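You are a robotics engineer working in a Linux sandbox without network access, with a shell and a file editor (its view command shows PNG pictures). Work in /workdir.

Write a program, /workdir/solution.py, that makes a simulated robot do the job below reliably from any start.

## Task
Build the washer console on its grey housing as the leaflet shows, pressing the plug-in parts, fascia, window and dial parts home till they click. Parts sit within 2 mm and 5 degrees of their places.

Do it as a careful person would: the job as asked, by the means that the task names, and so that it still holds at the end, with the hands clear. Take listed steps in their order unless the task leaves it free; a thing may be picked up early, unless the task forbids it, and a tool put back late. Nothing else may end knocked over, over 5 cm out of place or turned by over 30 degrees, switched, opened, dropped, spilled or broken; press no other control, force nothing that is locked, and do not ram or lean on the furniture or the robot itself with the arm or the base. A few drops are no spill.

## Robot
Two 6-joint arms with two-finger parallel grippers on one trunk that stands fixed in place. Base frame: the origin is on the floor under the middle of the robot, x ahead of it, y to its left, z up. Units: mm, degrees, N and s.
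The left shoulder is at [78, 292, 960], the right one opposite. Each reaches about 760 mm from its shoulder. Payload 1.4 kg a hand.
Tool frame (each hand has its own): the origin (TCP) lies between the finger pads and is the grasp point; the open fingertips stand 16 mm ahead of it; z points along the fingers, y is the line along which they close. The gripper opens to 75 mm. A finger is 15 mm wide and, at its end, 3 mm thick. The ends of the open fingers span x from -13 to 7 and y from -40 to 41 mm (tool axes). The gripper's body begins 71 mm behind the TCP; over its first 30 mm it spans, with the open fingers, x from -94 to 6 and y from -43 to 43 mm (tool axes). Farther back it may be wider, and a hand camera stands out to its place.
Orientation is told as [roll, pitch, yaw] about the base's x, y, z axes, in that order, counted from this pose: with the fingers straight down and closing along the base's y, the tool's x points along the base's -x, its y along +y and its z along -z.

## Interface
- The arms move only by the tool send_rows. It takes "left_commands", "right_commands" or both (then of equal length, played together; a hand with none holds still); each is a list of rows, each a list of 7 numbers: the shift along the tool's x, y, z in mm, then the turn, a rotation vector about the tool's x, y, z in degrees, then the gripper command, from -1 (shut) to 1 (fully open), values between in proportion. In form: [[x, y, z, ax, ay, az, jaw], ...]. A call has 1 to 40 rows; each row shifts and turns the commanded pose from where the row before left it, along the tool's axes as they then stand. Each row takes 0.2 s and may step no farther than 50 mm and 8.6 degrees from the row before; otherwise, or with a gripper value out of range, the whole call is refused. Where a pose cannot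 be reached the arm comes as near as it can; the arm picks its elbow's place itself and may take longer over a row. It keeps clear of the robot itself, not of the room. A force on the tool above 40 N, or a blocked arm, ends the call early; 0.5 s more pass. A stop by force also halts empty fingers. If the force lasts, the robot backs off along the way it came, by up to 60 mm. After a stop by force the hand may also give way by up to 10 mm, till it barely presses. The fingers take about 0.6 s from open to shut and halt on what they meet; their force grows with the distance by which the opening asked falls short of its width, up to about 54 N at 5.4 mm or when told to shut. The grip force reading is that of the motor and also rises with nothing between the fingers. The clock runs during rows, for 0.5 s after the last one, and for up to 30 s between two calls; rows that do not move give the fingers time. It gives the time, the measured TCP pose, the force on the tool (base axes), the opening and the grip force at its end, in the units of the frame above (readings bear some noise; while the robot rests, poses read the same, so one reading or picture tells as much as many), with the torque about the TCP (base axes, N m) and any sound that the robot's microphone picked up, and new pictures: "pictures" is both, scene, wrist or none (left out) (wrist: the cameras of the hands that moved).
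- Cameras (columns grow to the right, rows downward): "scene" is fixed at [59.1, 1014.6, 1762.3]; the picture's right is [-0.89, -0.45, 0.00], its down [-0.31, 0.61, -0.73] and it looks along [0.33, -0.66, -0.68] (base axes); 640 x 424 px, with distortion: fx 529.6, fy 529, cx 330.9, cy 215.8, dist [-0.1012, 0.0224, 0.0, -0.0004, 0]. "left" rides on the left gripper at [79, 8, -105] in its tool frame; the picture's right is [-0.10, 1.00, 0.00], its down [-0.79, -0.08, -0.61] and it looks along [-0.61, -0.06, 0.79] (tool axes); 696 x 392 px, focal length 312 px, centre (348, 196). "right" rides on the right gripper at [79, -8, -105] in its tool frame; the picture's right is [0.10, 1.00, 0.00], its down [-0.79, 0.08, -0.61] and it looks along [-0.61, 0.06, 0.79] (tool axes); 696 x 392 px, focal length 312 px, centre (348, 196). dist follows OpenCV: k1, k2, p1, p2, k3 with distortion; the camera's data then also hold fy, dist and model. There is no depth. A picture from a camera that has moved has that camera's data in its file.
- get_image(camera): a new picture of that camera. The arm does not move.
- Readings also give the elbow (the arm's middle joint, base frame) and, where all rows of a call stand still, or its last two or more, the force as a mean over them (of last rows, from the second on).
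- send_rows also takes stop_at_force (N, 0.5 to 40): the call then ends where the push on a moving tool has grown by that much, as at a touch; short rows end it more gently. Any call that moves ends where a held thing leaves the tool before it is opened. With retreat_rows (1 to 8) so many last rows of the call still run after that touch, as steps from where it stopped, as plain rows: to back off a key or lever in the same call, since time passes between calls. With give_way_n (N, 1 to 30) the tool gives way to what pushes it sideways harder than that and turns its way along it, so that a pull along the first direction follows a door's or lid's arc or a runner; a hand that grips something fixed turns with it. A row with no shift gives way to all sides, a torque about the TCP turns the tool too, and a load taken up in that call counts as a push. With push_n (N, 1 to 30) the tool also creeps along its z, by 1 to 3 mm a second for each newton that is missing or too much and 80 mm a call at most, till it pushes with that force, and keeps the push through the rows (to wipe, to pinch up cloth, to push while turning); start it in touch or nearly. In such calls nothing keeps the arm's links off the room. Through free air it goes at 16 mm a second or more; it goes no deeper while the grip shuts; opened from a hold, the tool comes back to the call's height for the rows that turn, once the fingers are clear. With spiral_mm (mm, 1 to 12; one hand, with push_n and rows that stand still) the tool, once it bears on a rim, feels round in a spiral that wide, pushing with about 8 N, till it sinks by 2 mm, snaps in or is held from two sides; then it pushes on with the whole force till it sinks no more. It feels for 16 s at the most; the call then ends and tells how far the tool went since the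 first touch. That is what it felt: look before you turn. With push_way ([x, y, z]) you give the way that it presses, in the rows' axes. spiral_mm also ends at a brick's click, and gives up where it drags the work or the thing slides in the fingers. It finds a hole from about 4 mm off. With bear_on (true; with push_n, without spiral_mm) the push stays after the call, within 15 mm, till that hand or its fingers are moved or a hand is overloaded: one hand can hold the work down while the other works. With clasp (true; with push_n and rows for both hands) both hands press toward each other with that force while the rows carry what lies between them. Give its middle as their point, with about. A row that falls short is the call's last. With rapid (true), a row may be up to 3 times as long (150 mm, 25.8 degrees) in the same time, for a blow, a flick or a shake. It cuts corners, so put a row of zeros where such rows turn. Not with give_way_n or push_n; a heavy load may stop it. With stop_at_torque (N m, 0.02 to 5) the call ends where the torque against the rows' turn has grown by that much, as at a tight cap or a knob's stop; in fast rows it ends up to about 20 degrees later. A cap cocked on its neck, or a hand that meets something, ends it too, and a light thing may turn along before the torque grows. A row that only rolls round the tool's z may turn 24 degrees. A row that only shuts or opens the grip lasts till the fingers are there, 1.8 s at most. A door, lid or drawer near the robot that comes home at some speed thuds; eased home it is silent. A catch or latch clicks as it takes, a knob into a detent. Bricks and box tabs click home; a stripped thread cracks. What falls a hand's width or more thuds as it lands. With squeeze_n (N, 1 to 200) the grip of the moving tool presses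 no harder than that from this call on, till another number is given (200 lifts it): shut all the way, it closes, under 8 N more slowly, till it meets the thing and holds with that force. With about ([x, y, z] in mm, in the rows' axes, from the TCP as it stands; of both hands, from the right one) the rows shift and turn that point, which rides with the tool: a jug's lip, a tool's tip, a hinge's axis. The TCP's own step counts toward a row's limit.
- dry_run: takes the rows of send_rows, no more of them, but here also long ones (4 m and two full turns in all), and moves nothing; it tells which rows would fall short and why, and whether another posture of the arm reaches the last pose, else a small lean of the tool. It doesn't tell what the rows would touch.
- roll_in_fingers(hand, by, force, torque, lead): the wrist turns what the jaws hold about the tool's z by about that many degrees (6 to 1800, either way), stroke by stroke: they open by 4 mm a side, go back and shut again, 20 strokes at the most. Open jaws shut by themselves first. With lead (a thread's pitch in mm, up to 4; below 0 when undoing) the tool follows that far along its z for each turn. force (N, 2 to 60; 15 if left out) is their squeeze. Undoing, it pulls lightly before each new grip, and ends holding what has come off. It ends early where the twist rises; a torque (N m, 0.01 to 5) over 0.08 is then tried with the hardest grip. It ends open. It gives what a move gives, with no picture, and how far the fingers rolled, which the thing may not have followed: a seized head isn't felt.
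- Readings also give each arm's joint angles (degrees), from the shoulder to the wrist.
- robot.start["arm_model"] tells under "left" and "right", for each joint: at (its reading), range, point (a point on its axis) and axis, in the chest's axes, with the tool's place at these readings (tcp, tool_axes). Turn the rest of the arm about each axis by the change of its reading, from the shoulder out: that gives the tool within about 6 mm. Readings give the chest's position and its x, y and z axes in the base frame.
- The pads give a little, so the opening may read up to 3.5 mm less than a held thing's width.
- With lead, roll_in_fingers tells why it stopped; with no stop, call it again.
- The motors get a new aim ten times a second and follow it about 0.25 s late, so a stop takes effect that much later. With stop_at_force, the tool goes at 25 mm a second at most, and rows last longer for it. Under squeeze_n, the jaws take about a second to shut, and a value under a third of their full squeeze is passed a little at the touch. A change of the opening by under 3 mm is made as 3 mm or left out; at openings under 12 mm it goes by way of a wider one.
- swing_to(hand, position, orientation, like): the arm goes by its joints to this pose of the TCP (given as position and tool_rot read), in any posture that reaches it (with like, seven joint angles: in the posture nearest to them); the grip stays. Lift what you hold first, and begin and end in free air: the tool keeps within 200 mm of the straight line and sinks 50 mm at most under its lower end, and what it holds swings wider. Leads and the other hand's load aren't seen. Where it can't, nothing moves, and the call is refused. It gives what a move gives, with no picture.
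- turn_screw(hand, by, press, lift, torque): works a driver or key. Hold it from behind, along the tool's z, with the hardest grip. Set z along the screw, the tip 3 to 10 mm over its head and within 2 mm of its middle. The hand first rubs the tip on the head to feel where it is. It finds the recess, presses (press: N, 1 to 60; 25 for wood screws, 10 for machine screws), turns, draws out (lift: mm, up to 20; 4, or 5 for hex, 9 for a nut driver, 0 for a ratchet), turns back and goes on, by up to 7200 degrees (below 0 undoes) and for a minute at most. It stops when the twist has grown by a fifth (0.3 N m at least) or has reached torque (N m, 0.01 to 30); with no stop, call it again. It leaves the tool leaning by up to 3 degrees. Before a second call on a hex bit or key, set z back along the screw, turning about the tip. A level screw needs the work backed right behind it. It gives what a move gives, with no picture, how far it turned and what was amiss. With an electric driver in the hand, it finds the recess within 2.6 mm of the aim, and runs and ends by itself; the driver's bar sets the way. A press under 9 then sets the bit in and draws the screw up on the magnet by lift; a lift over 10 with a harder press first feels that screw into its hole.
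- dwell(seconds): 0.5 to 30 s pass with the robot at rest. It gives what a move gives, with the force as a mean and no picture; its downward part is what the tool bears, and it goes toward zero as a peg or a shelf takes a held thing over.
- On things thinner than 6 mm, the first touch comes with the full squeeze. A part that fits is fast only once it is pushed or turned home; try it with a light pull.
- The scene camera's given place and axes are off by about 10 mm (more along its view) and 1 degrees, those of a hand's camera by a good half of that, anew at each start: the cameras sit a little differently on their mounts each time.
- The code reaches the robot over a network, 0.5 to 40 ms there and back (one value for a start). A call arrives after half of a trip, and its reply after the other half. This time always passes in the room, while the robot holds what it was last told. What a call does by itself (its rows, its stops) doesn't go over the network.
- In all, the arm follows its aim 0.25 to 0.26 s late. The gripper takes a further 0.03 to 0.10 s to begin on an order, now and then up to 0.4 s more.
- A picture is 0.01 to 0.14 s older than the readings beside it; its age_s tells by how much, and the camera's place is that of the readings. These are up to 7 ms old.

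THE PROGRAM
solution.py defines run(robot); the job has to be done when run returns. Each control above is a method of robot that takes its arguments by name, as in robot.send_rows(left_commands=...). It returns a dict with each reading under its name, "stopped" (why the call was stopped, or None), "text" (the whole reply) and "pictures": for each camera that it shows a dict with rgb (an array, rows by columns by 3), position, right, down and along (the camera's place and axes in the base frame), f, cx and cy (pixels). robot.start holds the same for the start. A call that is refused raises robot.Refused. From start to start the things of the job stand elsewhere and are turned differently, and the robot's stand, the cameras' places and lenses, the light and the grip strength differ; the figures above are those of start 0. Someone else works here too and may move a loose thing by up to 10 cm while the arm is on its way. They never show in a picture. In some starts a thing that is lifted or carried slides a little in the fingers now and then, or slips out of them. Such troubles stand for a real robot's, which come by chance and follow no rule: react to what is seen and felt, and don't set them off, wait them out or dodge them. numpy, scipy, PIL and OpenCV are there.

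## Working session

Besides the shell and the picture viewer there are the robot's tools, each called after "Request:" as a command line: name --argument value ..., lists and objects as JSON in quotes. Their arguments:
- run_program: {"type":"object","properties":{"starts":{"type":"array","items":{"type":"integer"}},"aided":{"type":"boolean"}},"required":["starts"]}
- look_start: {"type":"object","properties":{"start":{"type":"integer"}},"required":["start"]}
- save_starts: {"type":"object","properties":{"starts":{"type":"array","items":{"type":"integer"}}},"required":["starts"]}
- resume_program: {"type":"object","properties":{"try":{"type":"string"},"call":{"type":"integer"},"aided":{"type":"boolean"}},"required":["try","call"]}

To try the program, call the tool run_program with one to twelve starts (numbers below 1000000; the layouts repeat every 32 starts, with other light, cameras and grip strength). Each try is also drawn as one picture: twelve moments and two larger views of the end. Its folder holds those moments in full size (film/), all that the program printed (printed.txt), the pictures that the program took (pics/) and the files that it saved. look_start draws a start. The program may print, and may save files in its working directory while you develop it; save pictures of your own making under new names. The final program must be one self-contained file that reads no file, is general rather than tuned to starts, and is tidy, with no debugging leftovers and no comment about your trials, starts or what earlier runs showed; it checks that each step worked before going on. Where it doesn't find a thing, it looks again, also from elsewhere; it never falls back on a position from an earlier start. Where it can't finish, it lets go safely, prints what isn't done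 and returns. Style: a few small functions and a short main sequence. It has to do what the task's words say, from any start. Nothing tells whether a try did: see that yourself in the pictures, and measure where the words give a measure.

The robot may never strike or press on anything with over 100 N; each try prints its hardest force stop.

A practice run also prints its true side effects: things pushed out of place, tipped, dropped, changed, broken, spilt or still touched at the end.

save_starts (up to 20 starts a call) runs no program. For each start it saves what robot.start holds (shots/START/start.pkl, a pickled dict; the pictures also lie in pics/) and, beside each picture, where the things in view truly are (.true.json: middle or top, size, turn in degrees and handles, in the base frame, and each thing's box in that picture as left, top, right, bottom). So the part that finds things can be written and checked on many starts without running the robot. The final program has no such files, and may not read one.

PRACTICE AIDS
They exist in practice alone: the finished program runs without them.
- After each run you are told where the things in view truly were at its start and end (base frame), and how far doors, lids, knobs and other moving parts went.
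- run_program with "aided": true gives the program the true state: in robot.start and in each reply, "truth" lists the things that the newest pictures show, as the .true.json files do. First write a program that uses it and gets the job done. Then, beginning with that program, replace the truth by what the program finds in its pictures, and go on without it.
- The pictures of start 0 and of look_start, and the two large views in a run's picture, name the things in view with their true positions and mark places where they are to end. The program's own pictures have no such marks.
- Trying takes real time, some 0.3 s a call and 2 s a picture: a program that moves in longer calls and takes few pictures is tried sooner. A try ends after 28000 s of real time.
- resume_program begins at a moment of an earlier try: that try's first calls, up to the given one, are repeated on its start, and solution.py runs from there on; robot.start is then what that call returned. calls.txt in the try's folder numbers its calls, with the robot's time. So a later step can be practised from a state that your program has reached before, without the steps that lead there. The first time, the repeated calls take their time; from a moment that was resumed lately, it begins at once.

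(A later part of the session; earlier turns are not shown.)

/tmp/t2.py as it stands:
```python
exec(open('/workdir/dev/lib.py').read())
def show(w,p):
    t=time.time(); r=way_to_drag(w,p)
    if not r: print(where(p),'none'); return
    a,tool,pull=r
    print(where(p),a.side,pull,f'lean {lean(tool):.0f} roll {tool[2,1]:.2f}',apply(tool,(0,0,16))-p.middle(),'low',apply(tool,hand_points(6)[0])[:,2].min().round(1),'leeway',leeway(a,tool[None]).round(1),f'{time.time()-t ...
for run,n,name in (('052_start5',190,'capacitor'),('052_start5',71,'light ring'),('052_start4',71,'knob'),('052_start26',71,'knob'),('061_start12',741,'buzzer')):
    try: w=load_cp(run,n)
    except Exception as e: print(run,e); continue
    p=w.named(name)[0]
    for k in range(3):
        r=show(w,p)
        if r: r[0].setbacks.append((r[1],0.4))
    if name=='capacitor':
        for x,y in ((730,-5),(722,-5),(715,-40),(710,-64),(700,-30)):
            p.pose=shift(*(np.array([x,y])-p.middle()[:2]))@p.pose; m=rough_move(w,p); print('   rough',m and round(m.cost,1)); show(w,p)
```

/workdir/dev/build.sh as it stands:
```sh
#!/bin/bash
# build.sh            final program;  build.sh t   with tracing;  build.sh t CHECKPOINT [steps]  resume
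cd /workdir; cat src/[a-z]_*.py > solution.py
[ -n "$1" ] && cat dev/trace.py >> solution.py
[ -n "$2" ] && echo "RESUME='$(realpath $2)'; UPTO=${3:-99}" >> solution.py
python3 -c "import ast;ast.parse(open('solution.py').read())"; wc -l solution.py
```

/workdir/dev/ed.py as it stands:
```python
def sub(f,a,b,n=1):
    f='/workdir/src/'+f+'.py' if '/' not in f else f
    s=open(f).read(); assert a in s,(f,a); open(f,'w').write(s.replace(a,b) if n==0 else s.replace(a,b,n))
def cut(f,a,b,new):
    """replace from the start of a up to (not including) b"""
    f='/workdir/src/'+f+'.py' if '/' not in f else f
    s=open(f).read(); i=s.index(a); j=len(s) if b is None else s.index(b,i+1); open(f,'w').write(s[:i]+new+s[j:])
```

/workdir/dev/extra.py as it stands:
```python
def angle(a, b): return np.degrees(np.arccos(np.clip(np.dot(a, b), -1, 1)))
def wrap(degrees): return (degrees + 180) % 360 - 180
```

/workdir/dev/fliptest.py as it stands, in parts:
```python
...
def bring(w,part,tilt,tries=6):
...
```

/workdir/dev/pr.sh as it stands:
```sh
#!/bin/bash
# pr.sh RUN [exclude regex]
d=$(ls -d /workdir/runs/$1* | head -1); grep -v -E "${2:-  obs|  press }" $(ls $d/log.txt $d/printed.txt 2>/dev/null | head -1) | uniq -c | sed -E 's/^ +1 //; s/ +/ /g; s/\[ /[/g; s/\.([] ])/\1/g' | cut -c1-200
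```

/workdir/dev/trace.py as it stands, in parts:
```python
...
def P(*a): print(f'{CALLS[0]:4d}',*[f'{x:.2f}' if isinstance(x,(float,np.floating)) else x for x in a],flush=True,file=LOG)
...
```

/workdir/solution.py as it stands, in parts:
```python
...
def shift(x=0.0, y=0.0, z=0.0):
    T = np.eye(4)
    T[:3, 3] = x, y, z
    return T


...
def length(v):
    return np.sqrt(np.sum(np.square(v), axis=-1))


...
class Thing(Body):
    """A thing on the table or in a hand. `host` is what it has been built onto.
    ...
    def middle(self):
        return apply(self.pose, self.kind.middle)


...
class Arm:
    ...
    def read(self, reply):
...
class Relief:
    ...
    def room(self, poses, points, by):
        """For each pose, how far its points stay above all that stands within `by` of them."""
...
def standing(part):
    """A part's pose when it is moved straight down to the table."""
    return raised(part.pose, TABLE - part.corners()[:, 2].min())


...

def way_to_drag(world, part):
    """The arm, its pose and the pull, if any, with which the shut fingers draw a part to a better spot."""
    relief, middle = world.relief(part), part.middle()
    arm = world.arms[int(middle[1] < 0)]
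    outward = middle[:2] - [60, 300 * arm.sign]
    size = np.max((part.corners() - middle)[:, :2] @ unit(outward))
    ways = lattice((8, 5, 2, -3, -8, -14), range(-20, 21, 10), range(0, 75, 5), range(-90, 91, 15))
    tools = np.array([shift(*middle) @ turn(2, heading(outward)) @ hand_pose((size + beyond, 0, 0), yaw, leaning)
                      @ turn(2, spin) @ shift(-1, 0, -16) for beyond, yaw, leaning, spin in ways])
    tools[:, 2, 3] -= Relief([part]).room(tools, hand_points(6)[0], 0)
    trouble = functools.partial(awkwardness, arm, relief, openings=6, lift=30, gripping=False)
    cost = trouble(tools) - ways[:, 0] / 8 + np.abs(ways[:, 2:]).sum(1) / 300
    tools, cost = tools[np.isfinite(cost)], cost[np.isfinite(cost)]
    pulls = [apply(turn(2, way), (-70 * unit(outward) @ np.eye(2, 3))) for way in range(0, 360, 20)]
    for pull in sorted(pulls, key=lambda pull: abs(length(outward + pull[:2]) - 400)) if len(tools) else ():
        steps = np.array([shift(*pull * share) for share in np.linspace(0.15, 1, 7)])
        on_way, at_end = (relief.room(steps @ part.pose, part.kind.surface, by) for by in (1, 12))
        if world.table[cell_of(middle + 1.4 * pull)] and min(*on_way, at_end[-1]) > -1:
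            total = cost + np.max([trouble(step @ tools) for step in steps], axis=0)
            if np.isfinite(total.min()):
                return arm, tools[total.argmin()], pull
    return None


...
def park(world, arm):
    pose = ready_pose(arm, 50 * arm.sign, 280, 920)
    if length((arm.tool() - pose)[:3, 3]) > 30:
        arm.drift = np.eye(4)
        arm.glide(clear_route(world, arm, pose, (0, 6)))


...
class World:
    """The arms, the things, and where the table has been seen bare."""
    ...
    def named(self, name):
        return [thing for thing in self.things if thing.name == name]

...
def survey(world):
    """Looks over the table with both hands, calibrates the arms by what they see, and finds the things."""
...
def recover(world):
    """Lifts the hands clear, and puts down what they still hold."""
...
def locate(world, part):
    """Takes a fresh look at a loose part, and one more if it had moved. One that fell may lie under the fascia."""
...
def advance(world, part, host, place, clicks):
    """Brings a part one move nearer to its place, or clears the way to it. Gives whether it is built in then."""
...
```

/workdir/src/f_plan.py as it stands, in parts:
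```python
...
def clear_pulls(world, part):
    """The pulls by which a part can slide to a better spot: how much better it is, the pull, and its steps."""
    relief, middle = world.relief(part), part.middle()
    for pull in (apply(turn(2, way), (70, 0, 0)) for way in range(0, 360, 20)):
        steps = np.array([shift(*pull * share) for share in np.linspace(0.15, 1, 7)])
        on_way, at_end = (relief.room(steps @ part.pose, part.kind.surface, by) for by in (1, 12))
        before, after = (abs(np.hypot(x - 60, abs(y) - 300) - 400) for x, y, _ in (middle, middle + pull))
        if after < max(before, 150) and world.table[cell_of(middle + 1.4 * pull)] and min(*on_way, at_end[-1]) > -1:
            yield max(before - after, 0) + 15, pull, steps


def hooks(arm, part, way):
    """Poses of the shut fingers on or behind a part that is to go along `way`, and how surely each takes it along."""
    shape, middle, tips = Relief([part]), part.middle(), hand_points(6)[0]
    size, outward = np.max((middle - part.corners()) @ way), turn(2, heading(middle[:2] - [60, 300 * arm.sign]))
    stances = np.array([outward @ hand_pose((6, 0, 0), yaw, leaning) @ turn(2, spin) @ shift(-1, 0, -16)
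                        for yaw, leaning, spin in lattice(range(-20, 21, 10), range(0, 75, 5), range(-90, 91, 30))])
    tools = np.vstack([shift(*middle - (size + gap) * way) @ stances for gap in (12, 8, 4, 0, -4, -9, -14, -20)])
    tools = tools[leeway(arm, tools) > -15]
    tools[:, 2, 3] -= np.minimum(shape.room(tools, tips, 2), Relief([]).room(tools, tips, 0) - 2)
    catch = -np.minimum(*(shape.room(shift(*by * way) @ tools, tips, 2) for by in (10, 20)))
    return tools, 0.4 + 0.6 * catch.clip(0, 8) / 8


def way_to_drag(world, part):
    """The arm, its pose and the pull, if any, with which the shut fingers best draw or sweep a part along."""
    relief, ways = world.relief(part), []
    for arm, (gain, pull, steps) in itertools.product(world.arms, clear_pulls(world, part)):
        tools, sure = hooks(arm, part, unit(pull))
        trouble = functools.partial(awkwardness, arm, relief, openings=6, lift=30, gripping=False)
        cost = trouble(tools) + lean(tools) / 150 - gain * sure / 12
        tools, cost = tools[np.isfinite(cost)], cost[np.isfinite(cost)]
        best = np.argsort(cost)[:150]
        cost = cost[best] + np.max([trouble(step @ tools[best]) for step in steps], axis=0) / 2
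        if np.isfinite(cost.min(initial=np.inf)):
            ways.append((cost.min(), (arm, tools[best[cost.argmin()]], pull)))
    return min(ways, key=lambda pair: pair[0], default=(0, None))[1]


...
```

```bash
cd /workdir; cat > /tmp/e3.py <<'EOF'
exec(open('/workdir/dev/ed.py').read())
cut('f_plan','    catch = -np.minimum','def way_to_drag','''    soon, later = (-shape.room(shift(*by * way) @ tools, tips, 2) for by in (6, 18))  # how high they'd have to climb
    return tools, 0.3 + 0.45 * soon.clip(0, 7) / 7 + 0.25 * np.maximum(soon, later).clip(0, 8) / 8


''')
EOF
python3 /tmp/e3.py; OMP_NUM_THREADS=1 python3 /tmp/t2.py | cut -c1-150
cat > dev/dragtest.py <<'EOF'
def _run(robot):
    w=World(robot); survey(w); H=w.named('housing')[0]
    for name in ('capacitor','knob','light ring'):
        part=w.named(name)[0]
        if min(length(part.middle()[:2]-[60,-300]),length(part.middle()[:2]-[60,300]))>700:
            for k in range(7):
                try:
                    locate(w,part)
                    if part.middle()[0]<620: NOTES.append(f'GOT {name} {k}'); break
                    advance(w,part,H,(0,0,1000),None)
                except Trouble: recover(w)
    for a in w.arms: park(w,a)
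EOF
dev/build.sh t; cat dev/dragtest.py >> solution.py
```

```text
capacitor [741.   0. 745.] yaw -140 tilt 90 right [-53.62  45.     0.  ] lean 60 roll 0.87 [ 19.92 -10.46   4.29] low 744.4 leeway [3.4] 3.2s
capacitor [741.   0. 745.] yaw -140 tilt 90 right [-53.62  45.     0.  ] lean 60 roll 0.87 [ 19.92 -10.46   4.29] low 744.4 leeway [3.4] 2.9s
capacitor [741.   0. 745.] yaw -140 tilt 90 right [-65.78  23.94   0.  ] lean 65 roll -0.78 [15.74 -0.7   8.11] low 746.0 leeway [3.3] 2.9s
   rough None
capacitor [730.  -5. 745.] yaw -140 tilt 90 left [-35.   -60.62   0.  ] lean 55 roll -0.82 [17.53 18.95  1.62] low 742.0 leeway [6.1] 3.6s
   rough None
capacitor [722.  -5. 745.] yaw -140 tilt 90 left [-53.62 -45.     0.  ] lean 55 roll -0.82 [21.74 11.92  3.67] low 744.1 leeway [6.9] 3.8s
   rough 4.7
capacitor [715. -40. 745.] yaw -140 tilt 90 right [-65.78 -23.94   0.  ] lean 55 roll -0.71 [21.97  9.15  4.23] low 742.8 leeway [10.2] 3.7s
   rough 1.4
capacitor [710. -64. 745.] yaw -140 tilt 90 right [-65.78 -23.94   0.  ] lean 45 roll 0.71 [22.57  7.16  2.47] low 743.5 leeway [10.1] 3.5s
   rough 1.3
capacitor [700. -30. 745.] yaw -140 tilt 90 right [-65.78 -23.94   0.  ] lean 50 roll -0.66 [21.93  9.28  3.02] low 742.0 leeway [7.6] 4.6s
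light ring [ 800. -349.  751.] yaw -46 tilt 1 right [-70.   0.   0.] lean 60 roll -0.75 [ 6.13  0.49 12.18] low 756.1 leeway [6.5] 1.7s
light ring [ 800. -349.  751.] yaw -46 tilt 1 right [-70.   0.   0.] lean 60 roll 0.75 [ 5.85 -1.29 12.18] low 756.1 leeway [5.8] 1.5s
light ring [ 800. -349.  751.] yaw -46 tilt 1 right [-70.   0.   0.] lean 60 roll -0.75 [ 5.97  0.5  12.2 ] low 756.1 leeway [5.7] 1.5s
knob [ 763. -470.  749.] yaw 11 tilt 1 right [-53.62  45.     0.  ] lean 55 roll 0.71 [ 3.02 -0.14 11.51] low 753.8 leeway [8.7] 2.0s
knob [ 763. -470.  749.] yaw 11 tilt 1 right [-65.78  23.94   0.  ] lean 55 roll -0.71 [ 3.24  0.5  11.51] low 753.8 leeway [9.2] 1.9s
knob [ 763. -470.  749.] yaw 11 tilt 1 right [-65.78  23.94   0.  ] lean 50 roll -0.77 [ 2.79  0.65 10.38] low 754.8 leeway [9.4] 1.9s
knob [ 779. -227.  749.] yaw -10 tilt 1 right [-70.   0.   0.] lean 50 roll -0.77 [ 2.16  1.5  10.36] low 754.9 leeway [6.3] 2.0s
knob [ 779. -227.  749.] yaw -10 tilt 1 right [-70.   0.   0.] lean 55 roll -0.71 [ 2.48  1.51 11.58] low 754.0 leeway [5.6] 1.8s
knob [ 779. -227.  749.] yaw -10 tilt 1 right [-65.78 -23.94   0.  ] lean 50 roll 0.77 [ 2.77 -1.44 10.47] low 755.0 leeway [6.1] 1.8s
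buzzer [584. 109. 747.] yaw -58 tilt 69 left [12.16 68.94  0.  ] lean 10 roll -0.17 [6.38 3.15 8.75] low 754.4 leeway [12.4] 1.0s
buzzer [584. 109. 747.] yaw -58 tilt 69 left [12.16 68.94  0.  ] lean 25 roll 0.00 [8.31 7.91 9.38] low 753.5 leeway [21.4] 0.8s
buzzer [584. 109. 747.] yaw -58 tilt 69 left [12.16 68.94  0.  ] lean 15 roll 0.22 [7.41 7.07 7.65] low 752.2 leeway [9.3] 0.8s
2401 solution.py
```

Request:
run_program --starts '[133,5,4,26]' --aided true

```text
start 133: the program ran to its end; ended at 849 s after 389 calls; force stops 0; side effects: none; picture: runs/067_start133/film.png
truly, at the start (base frame, mm): console housing middle [567.0, 7.0, 749.0], turned -92.0 degrees; circuit board middle [480.0, 2.0, 762.0], turned 91.0 degrees; key frame middle [705.0, 286.0, 746.0], turned -63.0 degrees; red push key middle [347.0, -33.0, 755.0], turned -73.0 degrees; blue push key middle [482.0, 231.0, 755.0], turned 137.0 degrees; grey push key middle [391.0, 184.0, 755.0], turned -56.0 degrees; grey push key middle [407.0, -88.0, 755.0], turned 46.0 degrees; grey push key middle [407.0, 283.0, 755.0], turned -170.0 degrees; green push key middle [359.0, -98.0, 755.0], turned 139.0 degrees; light ring middle [802.0, -349.0, 751.0], turned -64.0 degrees; console fascia middle [676.0, 26.0, 756.0], turned -88.0 degrees; relay middle [399.0, 137.0, 747.0], turned 137.0 degrees; relay middle [348.0, 127.0, 747.0], turned 164.0 degrees; film capacitor middle [741.0, 1.0, 745.0], turned -140.0 degrees; buzzer middle [447.0, 194.0, 748.0], turned 173.0 degrees; time display middle [448.0, 346.0, 746.0], turned -104.0 degrees
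truly, at the end (base frame, mm): console housing middle [567.0, 7.0, 749.0], turned -92.0 degrees; circuit board middle [480.0, 2.0, 762.0], turned 91.0 degrees; key frame middle [705.0, 286.0, 746.0], turned -63.0 degrees; red push key middle [347.0, -33.0, 755.0], turned -73.0 degrees; blue push key middle [482.0, 231.0, 755.0], turned 137.0 degrees; grey push key middle [391.0, 184.0, 755.0], turned -56.0 degrees; grey push key middle [407.0, -88.0, 755.0], turned 46.0 degrees; grey push key middle [407.0, 283.0, 755.0], turned -170.0 degrees; green push key middle [359.0, -98.0, 755.0], turned 139.0 degrees; light ring middle [406.0, -147.0, 751.0], turned -6.0 degrees; console fascia middle [439.0, -439.0, 756.0], turned -59.0 degrees; relay middle [399.0, 137.0, 747.0], turned 137.0 degrees; relay middle [348.0, 127.0, 747.0], turned 164.0 degrees; film capacitor middle [380.0, 77.0, 745.0], turned 104.0 degrees; buzzer middle [447.0, 194.0, 748.0], turned 173.0 degrees; time display middle [448.0, 346.0, 746.0], turned -104.0 degrees
cpu 154 real 468 mem 627; drag capacitor; drag capacitor; GOT capacitor 4; drag light ring; 256 the light ring has moved; drag light ring; GOT light ring 5

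start 5: the program ran to its end; ended at 633 s after 287 calls; force stops 0; side effects: none; picture: runs/067_start5/film.png
truly, at the start (base frame, mm): console housing middle [567.0, 7.0, 749.0], turned -92.0 degrees; circuit board middle [480.0, 2.0, 762.0], turned 91.0 degrees; key frame middle [705.0, 286.0, 746.0], turned -63.0 degrees; red push key middle [347.0, -33.0, 755.0], turned -73.0 degrees; blue push key middle [482.0, 231.0, 755.0], turned 137.0 degrees; grey push key middle [391.0, 184.0, 755.0], turned -56.0 degrees; grey push key middle [407.0, -88.0, 755.0], turned 46.0 degrees; grey push key middle [407.0, 283.0, 755.0], turned -170.0 degrees; green push key middle [359.0, -98.0, 755.0], turned 139.0 degrees; light ring middle [802.0, -349.0, 751.0], turned -64.0 degrees; console fascia middle [676.0, 26.0, 756.0], turned -88.0 degrees; relay middle [399.0, 137.0, 747.0], turned 137.0 degrees; relay middle [348.0, 127.0, 747.0], turned 164.0 degrees; film capacitor middle [741.0, 1.0, 745.0], turned -140.0 degrees; buzzer middle [447.0, 194.0, 748.0], turned 173.0 degrees; time display middle [448.0, 346.0, 746.0], turned -104.0 degrees
truly, at the end (base frame, mm): console housing middle [567.0, 7.0, 749.0], turned -92.0 degrees; circuit board middle [480.0, 2.0, 762.0], turned 91.0 degrees; key frame middle [705.0, 286.0, 746.0], turned -63.0 degrees; red push key middle [347.0, -33.0, 755.0], turned -73.0 degrees; blue push key middle [482.0, 231.0, 755.0], turned 137.0 degrees; grey push key middle [391.0, 184.0, 755.0], turned -56.0 degrees; grey push key middle [407.0, -88.0, 755.0], turned 46.0 degrees; grey push key middle [407.0, 283.0, 755.0], turned -170.0 degrees; green push key middle [359.0, -98.0, 755.0], turned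 139.0 degrees; light ring middle [381.0, -514.0, 751.0], turned -138.0 degrees; console fascia middle [441.0, -436.0, 756.0], turned -59.0 degrees; relay middle [399.0, 137.0, 747.0], turned 137.0 degrees; relay middle [348.0, 127.0, 747.0], turned 164.0 degrees; film capacitor middle [376.0, 74.0, 745.0], turned 148.0 degrees; buzzer middle [447.0, 194.0, 748.0], turned 173.0 degrees; time display middle [448.0, 346.0, 746.0], turned -104.0 degrees
cpu 133 real 389 mem 626; drag capacitor; drag capacitor; GOT capacitor 4; drag light ring; GOT light ring 2

start 4: the program ran to its end; ended at 309 s after 140 calls; force stops 0; side effects: none; picture: runs/067_start4/film.png
truly, at the start (base frame, mm): console housing middle [525.0, -101.0, 749.0], turned -89.0 degrees; circuit board middle [436.0, -82.0, 763.0], turned -93.0 degrees; key frame middle [671.0, 179.0, 746.0], turned -98.0 degrees; red push key middle [355.0, -414.0, 755.0], turned -9.0 degrees; blue push key middle [342.0, -79.0, 755.0], turned 70.0 degrees; grey push key middle [382.0, 84.0, 755.0], turned 75.0 degrees; grey push key middle [682.0, -221.0, 755.0], turned 50.0 degrees; grey push key middle [381.0, -93.0, 755.0], turned 101.0 degrees; green push key middle [339.0, 3.0, 755.0], turned -33.0 degrees; light ring middle [642.0, -320.0, 751.0], turned -129.0 degrees; console fascia middle [605.0, -100.0, 756.0], turned -90.0 degrees; relay middle [595.0, 310.0, 747.0], turned -18.0 degrees; relay middle [594.0, 73.0, 747.0], turned 27.0 degrees; film capacitor middle [369.0, -136.0, 745.0], turned 138.0 degrees; buzzer middle [660.0, 55.0, 748.0], turned 72.0 degrees; time display middle [360.0, 209.0, 746.0], turned 84.0 degrees
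truly, at the end (base frame, mm): console housing middle [525.0, -101.0, 749.0], turned -89.0 degrees; circuit board middle [436.0, -82.0, 763.0], turned -93.0 degrees; key frame middle [671.0, 179.0, 746.0], turned -98.0 degrees; red push key middle [355.0, -414.0, 755.0], turned -9.0 degrees; blue push key middle [342.0, -79.0, 755.0], turned 70.0 degrees; grey push key middle [382.0, 84.0, 755.0], turned 75.0 degrees; grey push key middle [682.0, -221.0, 755.0], turned 50.0 degrees; green push key middle [339.0, 3.0, 755.0], turned -33.0 degrees; light ring middle [642.0, -320.0, 751.0], turned -129.0 degrees; console fascia middle [605.0, -100.0, 756.0], turned -90.0 degrees; relay middle [595.0, 310.0, 747.0], turned -18.0 degrees; relay middle [594.0, 73.0, 747.0], turned 27.0 degrees; buzzer middle [660.0, 55.0, 748.0], turned 72.0 degrees; time display middle [360.0, 209.0, 746.0], turned 84.0 degrees; selector rotor middle [464.0, -474.0, 750.0], turned 114.0 degrees; display window middle [559.0, -385.0, 754.0], turned -85.0 degrees
cpu 96 real 264 mem 626; drag knob; GOT knob 2

start 26: the program ran to its end; ended at 315 s after 140 calls; force stops 0; side effects: none; picture: runs/067_start26/film.png
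truly, at the start (base frame, mm): console housing middle [478.0, 121.0, 749.0], turned -90.0 degrees; circuit board middle [378.0, 87.0, 763.0], turned -89.0 degrees; key frame middle [562.0, 396.0, 746.0], turned -97.0 degrees; red push key middle [291.0, 53.0, 755.0], turned 133.0 degrees; blue push key middle [307.0, 247.0, 755.0], turned -50.0 degrees; grey push key middle [268.0, 236.0, 755.0], turned 117.0 degrees; grey push key middle [324.0, 148.0, 755.0], turned -9.0 degrees; grey push key middle [306.0, 94.0, 755.0], turned -179.0 degrees; green push key middle [348.0, 305.0, 755.0], turned 102.0 degrees; light ring middle [302.0, -182.0, 751.0], turned 164.0 degrees; console fascia middle [570.0, 118.0, 756.0], turned -93.0 degrees; relay middle [414.0, 504.0, 747.0], turned 180.0 degrees; relay middle [468.0, 514.0, 747.0], turned -61.0 degrees; film capacitor middle [648.0, 400.0, 745.0], turned -125.0 degrees; buzzer middle [656.0, 5.0, 748.0], turned -12.0 degrees; time display middle [349.0, 405.0, 746.0], turned 125.0 degrees
truly, at the end (base frame, mm): console housing middle [478.0, 121.0, 749.0], turned -90.0 degrees; circuit board middle [378.0, 87.0, 763.0], turned -89.0 degrees; key frame middle [562.0, 396.0, 746.0], turned -97.0 degrees; red push key middle [291.0, 53.0, 755.0], turned 133.0 degrees; blue push key middle [307.0, 247.0, 755.0], turned -50.0 degrees; grey push key middle [268.0, 236.0, 755.0], turned 117.0 degrees; grey push key middle [324.0, 148.0, 755.0], turned -9.0 degrees; grey push key middle [306.0, 94.0, 755.0], turned -179.0 degrees; green push key middle [348.0, 305.0, 755.0], turned 102.0 degrees; light ring middle [302.0, -182.0, 751.0], turned 164.0 degrees; console fascia middle [570.0, 118.0, 756.0], turned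 -93.0 degrees; relay middle [414.0, 504.0, 747.0], turned 180.0 degrees; relay middle [468.0, 514.0, 747.0], turned -61.0 degrees; buzzer middle [656.0, 5.0, 748.0], turned -12.0 degrees; time display middle [349.0, 405.0, 746.0], turned 125.0 degrees; display window middle [479.0, -188.0, 754.0], turned -91.0 degrees
cpu 98 real 267 mem 625; drag knob; GOT knob 2
```

```bash
cd /workdir; for s in 133 5 4 26; do echo "== $s"; dev/pr.sh 067_start$s | grep -E "DRAG|found|MOVE|TROUBLE|#|there" | cut -c1-150; done; cat > /tmp/t3.py <<'EOF'
import re
exec(open('/workdir/dev/lib.py').read())
# the tilted buzzer of try 066_start132, searched in its pictures with the hand poses as read, corrected by the fascia
EOF
```

```text
== 133
 71 found capacitor [741 0 745] yaw -140 tilt 90 moved 0.5 1 best 0.67
 71 MOVE none
 80 found fascia [677 24 756] yaw -88 tilt 0 moved 0.6 0 best 0.72
 86 there edges 0.89 share 0.94 moved [-0.4 0.6 0 ]
 94 there edges 0.78 share 0.95 moved [0.1 -0.3 0 ]
 120 found capacitor [742 -0 745] yaw -141 tilt 90 moved 0.3 1 best 0.72
 120 MOVE none
 120 DRAG capacitor right [-53.6 45 0 ] lean 60 roll 0.87 [20 -10.5 4.3]
 127 there edges 0.80 share 0.94 moved [1 0.6 -0 ]
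 131 there edges 0.80 share 0.94 moved [1.6 2.1 -0 ]
 146 found capacitor [722 45 745] yaw -175 tilt 90 moved 31.4 35 best 0.72
 155 found capacitor [722 45 745] yaw -176 tilt 90 moved 0.3 1 best 0.73
 155 MOVE capacitor left w 20 cost 7.8 via [372 73] tilt 90 leans 51 51
 155 DRAG capacitor left [-65.8 23.9 0 ] lean 55 roll -0.71 [22.7 -7.4 4.2]
 159 there edges 0.53 share 0.91 moved [-0.1 -0.2 -0 ]
 163 there edges 0.41 share 0.89 moved [0.6 0.4 -0 ]
 175 found capacitor [668 74 745] yaw 164 tilt 90 moved 12.7 22 best 0.68
 175 MOVE capacitor left w 19 cost 0.5 via [371 76] tilt 90 leans 45 45
 179 there edges 0.70 share 0.93 moved [-0.1 0.5 -0 ]
 185 there edges 0.65 share 0.91 moved [0 0.1 -0 ]
 211 found capacitor [381 77 745] yaw 104 tilt 90 moved 0.5 0 best 0.54
 222 found light ring [800 -349 751] yaw -0 tilt 0 moved 0.5 0 best 0.79
 222 MOVE none
 222 DRAG light ring right [-70 0 0] lean 60 roll -0.75 [6.7 0.5 12.3]
 226 there edges 0.70 share 0.93 moved [0.4 -0.4 -0 ]
 230 there edges 0.57 share 0.95 moved [0.6 0.4 0 ]
 243 found light ring [752 -346 751] yaw 0 tilt 0 moved 20.9 0 best 0.52
 252 found light ring [752 -347 751] yaw 0 tilt 0 moved 0.4 0 best 0.77
 252 MOVE light ring right w 40 cost 1.3 via [440 -228] tilt 0 leans 50 50
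 256 TROUBLE the light ring has moved
 256 there edges 0.00 share 0.00 moved [0 -0 0]
 268 found light ring [785 -285 751] yaw 0 tilt 0 moved 69.9 0 best 0.73
 277 found light ring [784 -285 751] yaw 0 tilt 0 moved 0.9 0 best 0.80
 277 MOVE none
 286 found knob [710 -270 749] yaw 24 tilt 0 moved 0.3 0 best 0.67
 290 there edges 0.54 share 0.90 moved [0.1 0.4 -0 ]
 297 there edges 0.45 share 0.87 moved [0.5 0.4 0 ]
 322 found light ring [783 -285 751] yaw -0 tilt 0 moved 0.6 0 best 0.66
 322 MOVE none
 322 DRAG light ring right [-70 0 0] lean 55 roll -0.71 [6.7 1 10.6]
 326 there edges 0.69 share 0.93 moved [0 0 -0]
 328 there edges 0.54 share 0.91 moved [0.3 0 -0 ]
 340 found light ring [741 -284 751] yaw 0 tilt 0 moved 27.4 0 best 0.68
 349 found light ring [740 -284 750] yaw -0 tilt 0 moved 1.3 0 best 0.68
 349 MOVE light ring right w 41 cost 1.1 via [404 -150] tilt 0 leans 45 45
 353 there edges 0.46 share 0.92 moved [0.4 0.1 -0 ]
 359 there edges 0.40 share 0.90 moved [-0.2 -0.1 -0 ]
 387 found light ring [407 -148 751] yaw 1 tilt 0 moved 2.5 1 best 0.55
== 5
 71 found capacitor [741 -0 745] yaw -140 tilt 90 moved 0.3 0 best 0.65
 71 MOVE none
 80 found fascia [676 24 756] yaw -88 tilt 0 moved 0.2 0 best 0.72
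 86 there edges 0.84 share 0.96 moved [-0.4 0.5 -0 ]
 92 there edges 0.73 share 0.97 moved [0.3 -0.2 -0 ]
 119 found capacitor [741 -0 745] yaw -140 tilt 90 moved 1.0 2 best 0.72
 119 MOVE none
 119 DRAG capacitor right [-53.6 45 0 ] lean 60 roll 0.87 [19.9 -10.5 3.3]
 127 there edges 0.77 share 0.95 moved [1.1 1.2 -0 ]
 129 there edges 0.75 share 0.94 moved [1.5 0.8 -0 ]
 144 found capacitor [726 40 745] yaw 166 tilt 90 moved 36.4 54 best 0.66
 153 found capacitor [727 40 745] yaw 167 tilt 90 moved 0.9 1 best 0.64
 153 MOVE none
 153 DRAG capacitor left [-35 60.6 0 ] lean 55 roll 0.71 [13 -16.2 5.2]
 157 there edges 0.73 share 0.94 moved [0.2 0.4 -0 ]
 161 there edges 0.72 share 0.93 moved [0.7 -0.7 -0 ]
 173 found capacitor [717 69 745] yaw 121 tilt 90 moved 39.0 46 best 0.60
 182 found capacitor [722 72 745] yaw -60 tilt 90 moved 5.6 180 best 0.62
 182 MOVE capacitor left w 21 cost 1.4 via [385 86] tilt 90 leans 50 50
 186 there edges 0.65 share 0.91 moved [0.8 -0 -0 ]
 193 there edges 0.61 share 0.89 moved [0.8 0 0 ]
 217 found capacitor [377 73 745] yaw 147 tilt 90 moved 6.0 177 best 0.59
 228 found light ring [801 -350 751] yaw -0 tilt 0 moved 0.8 1 best 0.73
 228 MOVE none
 228 DRAG light ring right [-70 0 0] lean 60 roll -0.75 [6.7 0.5 12.3]
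 232 there edges 0.64 share 0.93 moved [-0.1 -0.2 -0 ]
 236 there edges 0.54 share 0.93 moved [0.4 0.1 -0 ]
 249 found light ring [743 -352 751] yaw 0 tilt 0 moved 12.2 0 best 0.52
 249 MOVE light ring right w 40 cost 0.9 via [380 -510] tilt 0 leans 50 50
 253 there edges 0.51 share 0.93 moved [1.8 0 -0 ]
 261 there edges 0.42 share 0.92 moved [0.2 0.5 0 ]
 285 found light ring [381 -513 751] yaw 1 tilt 0 moved 2.3 1 best 0.49
== 4
 71 found knob [763 -471 749] yaw -9 tilt 1 moved 0.5 0 best 0.62
 71 MOVE none
 71 DRAG knob right [-70 0 0] lean 60 roll 0.75 [2.4 -2.3 11.5]
 75 there edges 0.51 share 0.93 moved [-0.1 -0.5 -0 ]
 79 there edges 0.47 share 0.92 moved [0.2 -0.2 0 ]
 91 found knob [732 -460 757] yaw -102 tilt 90 moved 41.1 89 best 0.33
 100 found knob [734 -460 757] yaw -99 tilt 90 moved 1.9 3 best 0.33
 100 MOVE knob right w 34 cost 0.1 via [379 -507] tilt 90 leans 50 50
 104 there edges 0.34 share 0.86 moved [-1.2 0.1 -0 ]
 111 there edges 0.32 share 0.87 moved [1.4 0.3 0 ]
 138 found knob [379 -499 757] yaw 166 tilt 90 moved 0.1 4 best 0.27
== 26
 71 found knob [780 -226 749] yaw -0 tilt 0 moved 1.2 1 best 0.70
 71 MOVE none
 71 DRAG knob right [-70 0 0] lean 60 roll -0.75 [3 1.5 11.6]
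 75 there edges 0.55 share 0.93 moved [0.2 -0.2 -0 ]
 79 there edges 0.51 share 0.90 moved [-0.3 0.6 0 ]
 91 found knob [751 -234 757] yaw -92 tilt 90 moved 42.6 90 best 0.41
 100 found knob [750 -234 757] yaw -89 tilt 90 moved 1.1 3 best 0.37
 100 MOVE knob right w 34 cost -0.1 via [320 -63] tilt 90 leans 50 50
 104 there edges 0.46 share 0.89 moved [-0.6 -0.2 -0 ]
 112 there edges 0.39 share 0.87 moved [1.4 0.4 -0 ]
 138 found knob [319 -74 757] yaw 1 tilt 90 moved 2.6 0 best 0.43
```

```bash
cd /workdir; cat > /tmp/e4.py <<'EOF'
exec(open('/workdir/dev/ed.py').read())
cut('f_plan','    return tools, 0.3 + 0.45','def way_to_drag','''    behind = (middle - (tools @ (0, 0, 16, 1))[:, :3]) @ way > size  # from farther in, they may tip it over
    return tools, (0.3 + 0.45 * soon.clip(0, 7) / 7 + 0.25 * np.maximum(soon, later).clip(0, 8) / 8) / (3 - 2 * behind)


''')
EOF
python3 /tmp/e4.py; OMP_NUM_THREADS=1 python3 /tmp/t2.py | cut -c1-150 | grep -v rough; cat dev/fliptest.py
```

```text
capacitor [741.   0. 745.] yaw -140 tilt 90 right [-53.62  45.     0.  ] lean 60 roll 0.87 [ 19.92 -10.46   4.29] low 744.4 leeway [3.4] 3.1s
capacitor [741.   0. 745.] yaw -140 tilt 90 right [-53.62  45.     0.  ] lean 60 roll 0.87 [ 19.92 -10.46   4.29] low 744.4 leeway [3.4] 2.7s
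capacitor [741.   0. 745.] yaw -140 tilt 90 right [-65.78  23.94   0.  ] lean 65 roll -0.78 [15.74 -0.7   8.11] low 746.0 leeway [3.3] 2.8s
capacitor [730.  -5. 745.] yaw -140 tilt 90 left [-35.   -60.62   0.  ] lean 55 roll -0.82 [17.53 18.95  1.62] low 742.0 leeway [6.1] 3.5s
capacitor [722.  -5. 745.] yaw -140 tilt 90 left [-53.62 -45.     0.  ] lean 55 roll -0.82 [21.74 11.92  3.67] low 744.1 leeway [6.9] 3.8s
capacitor [715. -40. 745.] yaw -140 tilt 90 right [-65.78 -23.94   0.  ] lean 55 roll -0.71 [21.97  9.15  4.23] low 742.8 leeway [10.2] 3.8s
capacitor [710. -64. 745.] yaw -140 tilt 90 right [-65.78 -23.94   0.  ] lean 45 roll 0.71 [22.57  7.16  2.47] low 743.5 leeway [10.1] 3.3s
capacitor [700. -30. 745.] yaw -140 tilt 90 right [-65.78 -23.94   0.  ] lean 50 roll -0.66 [21.93  9.28  3.02] low 742.0 leeway [7.6] 4.0s
light ring [ 800. -349.  751.] yaw -46 tilt 1 right [-53.62  45.     0.  ] lean 70 roll -0.81 [ 24.67 -15.26  15.42] low 758.7 leeway [3.3] 1.6s
light ring [ 800. -349.  751.] yaw -46 tilt 1 right [-65.78 -23.94   0.  ] lean 65 roll 0.91 [28.76  7.01 14.78] low 760.4 leeway [2.9] 1.4s
light ring [ 800. -349.  751.] yaw -46 tilt 1 right [-35.   -60.62   0.  ] lean 65 roll 0.78 [21.95 26.35  9.8 ] low 753.4 leeway [2.9] 1.4s
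knob [ 763. -470.  749.] yaw 11 tilt 1 right [-53.62  45.     0.  ] lean 65 roll -0.78 [ 24.83 -16.37  10.95] low 752.5 leeway [5.3] 1.9s
knob [ 763. -470.  749.] yaw 11 tilt 1 right [-65.78  23.94   0.  ] lean 60 roll 0.87 [ 28.81 -10.84  10.09] low 753.9 leeway [4.4] 1.7s
knob [ 763. -470.  749.] yaw 11 tilt 1 right [-70.   0.   0.] lean 60 roll -0.87 [30.48 -0.41 10.09] low 753.9 leeway [5.] 1.7s
knob [ 779. -227.  749.] yaw -10 tilt 1 right [-35.   -60.62   0.  ] lean 65 roll -0.78 [20.22 26.23  7.69] low 749.4 leeway [6.3] 1.8s
knob [ 779. -227.  749.] yaw -10 tilt 1 right [-53.62  45.     0.  ] lean 65 roll -0.78 [ 25.01 -14.51  10.53] low 752.3 leeway [6.7] 1.7s
knob [ 779. -227.  749.] yaw -10 tilt 1 right [-70.   0.   0.] lean 60 roll 0.87 [26.35 -0.37 12.2 ] low 756.2 leeway [4.4] 1.7s
buzzer [584. 109. 747.] yaw -58 tilt 69 left [12.16 68.94  0.  ] lean 25 roll -0.21 [  4.18 -15.69   8.47] low 751.7 leeway [13.7] 0.9s
buzzer [584. 109. 747.] yaw -58 tilt 69 left [12.16 68.94  0.  ] lean 10 roll -0.17 [  3.95 -10.63   9.21] low 754.9 leeway [10.9] 0.7s
buzzer [584. 109. 747.] yaw -58 tilt 69 left [12.16 68.94  0.  ] lean 25 roll 0.00 [8.33 8.06 9.17] low 753.3 leeway [19.3] 0.7s
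# dev only: turns parts on their heads, then lets the normal code find and right them
ALIAS={'console housing':'housing','circuit board':'board','console fascia':'fascia','film capacitor':'capacitor','time display':'display','selector rotor':'rotor','display window':'window','dial bezel':'bezel','programme grip':'knob','centre cap':'cap','trim holder':'dial tray','parts holder':'plug tray'}
def _truth(r,b,w,t):
    tr=[x for a in w.arms for x in (getattr(a,'seen',None) or []) if ALIAS.get(x['name'],x['name'].replace(' push',''))==t.name]
    if tr:
        x=min(tr,key=lambda x:length(t.middle()-x['centre'])); P('  truth',x['centre'],'yaw',x.get('yaw'),'tilt',x.get('tilt')); t.true_tilt=x.get('tilt')
wrap_fn('find_again',_truth,lambda w,t:[setattr(a,'seen',[]) for a in w.arms])
wrap_fn('look',lambda r,b,a,*x,**k:setattr(a,'seen',getattr(a,'seen',[])+(a.reply.get('truth') or [])),cls=Arm)
def bring(w,part,tilt,tries=6):
    kind=part.kind
    for _ in range(tries):
        try:
            locate(w,part); relief=w.relief(part)
            if tilt==0 and part.pose[2,2]>0.9: return True
            stops=free_poses(w,relief,kind,[raised(kind.tilted(tilt,0),TABLE)])
            stops=stops[np.argsort(length(stops[:,:3,3]-part.middle()))][:36]
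            first=ways_to_hold(w.arms,relief,kind,part.pose,9)[0]
            c=np.array([ways_to_hold(w.arms,relief,kind,s,9)[0] for s in stops])
            goal=stops[np.argmin(np.minimum((c+first).min(1),50+c.min(1)))]
            m=next_move(w,part,raised(goal,-kind.loose))
            if not m: P('no move'); return False
            carry_out(w,part,m._replace(final=False))
            if m.final and tilt: return True
        except Trouble: recover(w)
    return False
def _run(robot):
    w=World(robot); survey(w)
    odd=int(abs(robot.start['left_position'][0])*10)%2
    for name in ('cap','bezel','window')+(('capacitor','knob'),('buzzer','display'))[odd]:
        part=w.named(name)[0]; kind=part.kind; part.fallen=True
        try:
            P('=== FLIP',name); rests=kind.rests; kind.rests=rests+kind.tips[:1]*(kind.loose>0)
            ok=bring(w,part,140 if kind.loose else 165); kind.rests=rests
            part.pose=standing(Thing(name,shift(*part.middle())@turn(2,heading(part.pose[:3,0]))@shift(*-kind.middle)))
            checkpoint(w,'flipped '+name); P('=== RIGHT',name,ok); ok=bring(w,part,0,7); NOTES.append(f'{name} {ok} {getattr(part,"true_tilt",None)}')
        except Lost as e: P('LOST',e); NOTES.append(f'LOST {name}'); recover(w)
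    for a in w.arms*2:
        with contextlib.suppress(Trouble): park(w,a)
```

```bash
cd /workdir; cat > /tmp/e5.py <<'EOF'
exec(open('/workdir/dev/ed.py').read())
sub('f_plan','yield max(before - after, 0) + 15, pull, steps','yield before - after, pull, steps')
sub('f_plan','- gain * sure / 12','- gain / 2 - 6 * sure')
EOF
python3 /tmp/e5.py; OMP_NUM_THREADS=1 python3 /tmp/t2.py | cut -c1-150 | grep -v rough
python3 - <<'EOF'
s=open('/workdir/dev/fliptest.py').read(); s=s[:s.index('def _run')]
s+='''def _run(robot):
    w=World(robot); survey(w); H=w.named('housing')[0]
    for name in ('capacitor','knob','light ring'):
        part=w.named(name)[0]
        if min(length(part.middle()[:2]-[60,-300]),length(part.middle()[:2]-[60,300]))>700:
            for k in range(7):
                try:
                    locate(w,part)
                    if part.middle()[0]<620: NOTES.append(f'GOT {name} {k}'); break
                    advance(w,part,H,(0,0,1000),None)
                except Trouble: recover(w)
    part=w.named('buzzer')[0]; kind=part.kind
    try:
        P('=== TILT'); ok=bring(w,part,50)
        part.pose=standing(Thing('buzzer',shift(*part.middle()+[4,4,0])@shift(*-kind.middle))); part.fallen=False
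        P('=== RIGHT',ok); ok=bring(w,part,0,5); NOTES.append(f'buzzer {ok} {getattr(part,"true_tilt",None)}')
    except Lost as e: P('LOST',e); NOTES.append('LOST'); recover(w)
    for a in w.arms*2:
        with contextlib.suppress(Trouble): park(w,a)
'''
open('/workdir/dev/dragtest2.py','w').write(s)
EOF
dev/build.sh t; cat dev/dragtest2.py >> solution.py
```

```text
capacitor [741.   0. 745.] yaw -140 tilt 90 right [-65.78  23.94   0.  ] lean 65 roll -0.78 [15.74 -0.7   8.11] low 746.0 leeway [3.3] 3.5s
capacitor [741.   0. 745.] yaw -140 tilt 90 right [-65.78  23.94   0.  ] lean 65 roll -0.78 [15.88 -0.64  8.4 ] low 746.3 leeway [4.3] 3.1s
capacitor [741.   0. 745.] yaw -140 tilt 90 left [-65.78 -23.94   0.  ] lean 65 roll 0.78 [14.28  0.17 10.66] low 748.5 leeway [4.2] 3.0s
capacitor [730.  -5. 745.] yaw -140 tilt 90 left [-65.78 -23.94   0.  ] lean 60 roll -0.87 [22.46  4.58  7.28] low 747.4 leeway [6.3] 3.5s
capacitor [722.  -5. 745.] yaw -140 tilt 90 left [-65.78 -23.94   0.  ] lean 60 roll 0.75 [18.01  1.43  7.52] low 745.7 leeway [6.3] 3.8s
capacitor [715. -40. 745.] yaw -140 tilt 90 right [-65.78 -23.94   0.  ] lean 55 roll -0.71 [21.97  9.15  4.23] low 742.8 leeway [10.2] 3.5s
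capacitor [710. -64. 745.] yaw -140 tilt 90 right [-65.78 -23.94   0.  ] lean 45 roll 0.71 [22.57  7.16  2.47] low 743.5 leeway [10.1] 3.2s
capacitor [700. -30. 745.] yaw -140 tilt 90 right [-65.78 -23.94   0.  ] lean 50 roll -0.66 [21.93  9.28  3.02] low 742.0 leeway [7.6] 4.1s
light ring [ 800. -349.  751.] yaw -46 tilt 1 right [-70.   0.   0.] lean 65 roll 0.91 [25.74 -1.37 15.57] low 761.2 leeway [4.8] 1.7s
light ring [ 800. -349.  751.] yaw -46 tilt 1 right [-70.   0.   0.] lean 70 roll -0.81 [26.05  0.48 18.04] low 761.4 leeway [5.1] 1.5s
light ring [ 800. -349.  751.] yaw -46 tilt 1 right [-70.   0.   0.] lean 65 roll 0.91 [25.74 -1.37 15.57] low 761.2 leeway [4.8] 1.5s
knob [ 763. -470.  749.] yaw 11 tilt 1 right [-65.78  23.94   0.  ] lean 65 roll -0.78 [29.32 -9.04 12.23] low 753.8 leeway [3.7] 2.0s
knob [ 763. -470.  749.] yaw 11 tilt 1 right [-65.78  23.94   0.  ] lean 60 roll 0.87 [ 28.81 -10.84  10.09] low 753.9 leeway [4.4] 1.9s
knob [ 763. -470.  749.] yaw 11 tilt 1 right [-65.78  23.94   0.  ] lean 60 roll -0.87 [29.1  -8.93 11.13] low 754.9 leeway [4.4] 1.9s
knob [ 779. -227.  749.] yaw -10 tilt 1 right [-70.   0.   0.] lean 60 roll 0.87 [26.35 -0.37 12.2 ] low 756.2 leeway [4.4] 2.0s
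knob [ 779. -227.  749.] yaw -10 tilt 1 right [-70.   0.   0.] lean 60 roll -0.87 [26.32  1.57 12.17] low 756.1 leeway [4.6] 1.8s
knob [ 779. -227.  749.] yaw -10 tilt 1 right [-70.   0.   0.] lean 65 roll -0.78 [26.56  1.5  14.8 ] low 756.5 leeway [4.8] 1.8s
buzzer [584. 109. 747.] yaw -58 tilt 69 left [12.16 68.94  0.  ] lean 25 roll -0.21 [  4.18 -15.69   8.47] low 751.7 leeway [13.7] 0.9s
buzzer [584. 109. 747.] yaw -58 tilt 69 left [12.16 68.94  0.  ] lean 25 roll -0.21 [  4.18 -15.69   8.47] low 751.7 leeway [13.7] 0.7s
buzzer [584. 109. 747.] yaw -58 tilt 69 left [12.16 68.94  0.  ] lean 10 roll -0.17 [  3.95 -10.63   9.21] low 754.9 leeway [10.9] 0.7s
2402 solution.py
```

```bash
cd /workdir; cat > /tmp/e6.py <<'EOF'
exec(open('/workdir/dev/ed.py').read())
sub('f_plan','- gain / 2 - 6 * sure','- min(gain, 60) / 2 - 8 * sure')
EOF
python3 /tmp/e6.py; OMP_NUM_THREADS=1 python3 /tmp/t2.py | cut -c1-150 | grep -v rough; dev/build.sh t; cat dev/dragtest2.py >> solution.py
```

```text
capacitor [741.   0. 745.] yaw -140 tilt 90 right [-53.62  45.     0.  ] lean 60 roll 0.87 [ 19.92 -10.46   4.29] low 744.4 leeway [3.4] 3.3s
capacitor [741.   0. 745.] yaw -140 tilt 90 right [-53.62  45.     0.  ] lean 60 roll 0.87 [ 19.92 -10.46   4.29] low 744.4 leeway [3.4] 2.9s
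capacitor [741.   0. 745.] yaw -140 tilt 90 right [-53.62  45.     0.  ] lean 65 roll -0.78 [13.11 -3.58  8.12] low 746.0 leeway [5.9] 2.9s
capacitor [730.  -5. 745.] yaw -140 tilt 90 left [-53.62 -45.     0.  ] lean 60 roll 0.75 [18.15  7.55  5.81] low 744.0 leeway [3.5] 3.6s
capacitor [722.  -5. 745.] yaw -140 tilt 90 right [-53.62  45.     0.  ] lean 55 roll 0.71 [17.1  -7.67  5.22] low 743.8 leeway [3.8] 3.8s
capacitor [715. -40. 745.] yaw -140 tilt 90 right [-65.78 -23.94   0.  ] lean 55 roll -0.71 [21.97  9.15  4.23] low 742.8 leeway [10.2] 3.4s
capacitor [710. -64. 745.] yaw -140 tilt 90 right [-70.   0.   0.] lean 50 roll 0.66 [21.1   1.34  5.2 ] low 744.2 leeway [8.5] 3.0s
capacitor [700. -30. 745.] yaw -140 tilt 90 right [-65.78 -23.94   0.  ] lean 50 roll -0.66 [21.93  9.28  3.02] low 742.0 leeway [7.6] 4.0s
light ring [ 800. -349.  751.] yaw -46 tilt 1 right [-65.78 -23.94   0.  ] lean 65 roll 0.91 [28.76  7.01 14.78] low 760.4 leeway [2.9] 1.6s
light ring [ 800. -349.  751.] yaw -46 tilt 1 right [-65.78  23.94   0.  ] lean 70 roll -0.81 [25.38 -6.55 17.43] low 760.8 leeway [5.2] 1.4s
light ring [ 800. -349.  751.] yaw -46 tilt 1 right [-65.78 -23.94   0.  ] lean 65 roll 0.91 [28.76  7.01 14.78] low 760.4 leeway [2.9] 1.4s
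knob [ 763. -470.  749.] yaw 11 tilt 1 right [-53.62  45.     0.  ] lean 65 roll -0.78 [ 24.83 -16.37  10.95] low 752.5 leeway [5.3] 1.9s
knob [ 763. -470.  749.] yaw 11 tilt 1 right [-53.62  45.     0.  ] lean 60 roll 0.87 [ 27.22 -20.66   9.04] low 752.8 leeway [3.8] 1.7s
knob [ 763. -470.  749.] yaw 11 tilt 1 right [-53.62  45.     0.  ] lean 65 roll -0.78 [ 28.04 -18.98  10.49] low 752.0 leeway [3.9] 1.7s
knob [ 779. -227.  749.] yaw -10 tilt 1 right [-65.78  23.94   0.  ] lean 65 roll -0.78 [29.08 -6.93 12.26] low 754.0 leeway [3.3] 1.7s
knob [ 779. -227.  749.] yaw -10 tilt 1 right [-65.78  23.94   0.  ] lean 60 roll 0.87 [28.87 -8.79 11.15] low 755.1 leeway [3.2] 1.6s
knob [ 779. -227.  749.] yaw -10 tilt 1 right [-65.78 -23.94   0.  ] lean 60 roll -0.87 [25.13  8.64 12.13] low 756.1 leeway [4.7] 1.6s
buzzer [584. 109. 747.] yaw -58 tilt 69 left [12.16 68.94  0.  ] lean 25 roll -0.21 [  4.18 -15.69   8.47] low 751.7 leeway [13.7] 0.8s
buzzer [584. 109. 747.] yaw -58 tilt 69 left [12.16 68.94  0.  ] lean 25 roll -0.21 [  4.18 -15.69   8.47] low 751.7 leeway [13.7] 0.7s
buzzer [584. 109. 747.] yaw -58 tilt 69 left [12.16 68.94  0.  ] lean 25 roll -0.21 [  4.18 -15.69   8.47] low 751.7 leeway [13.7] 0.7s
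2402 solution.py
```

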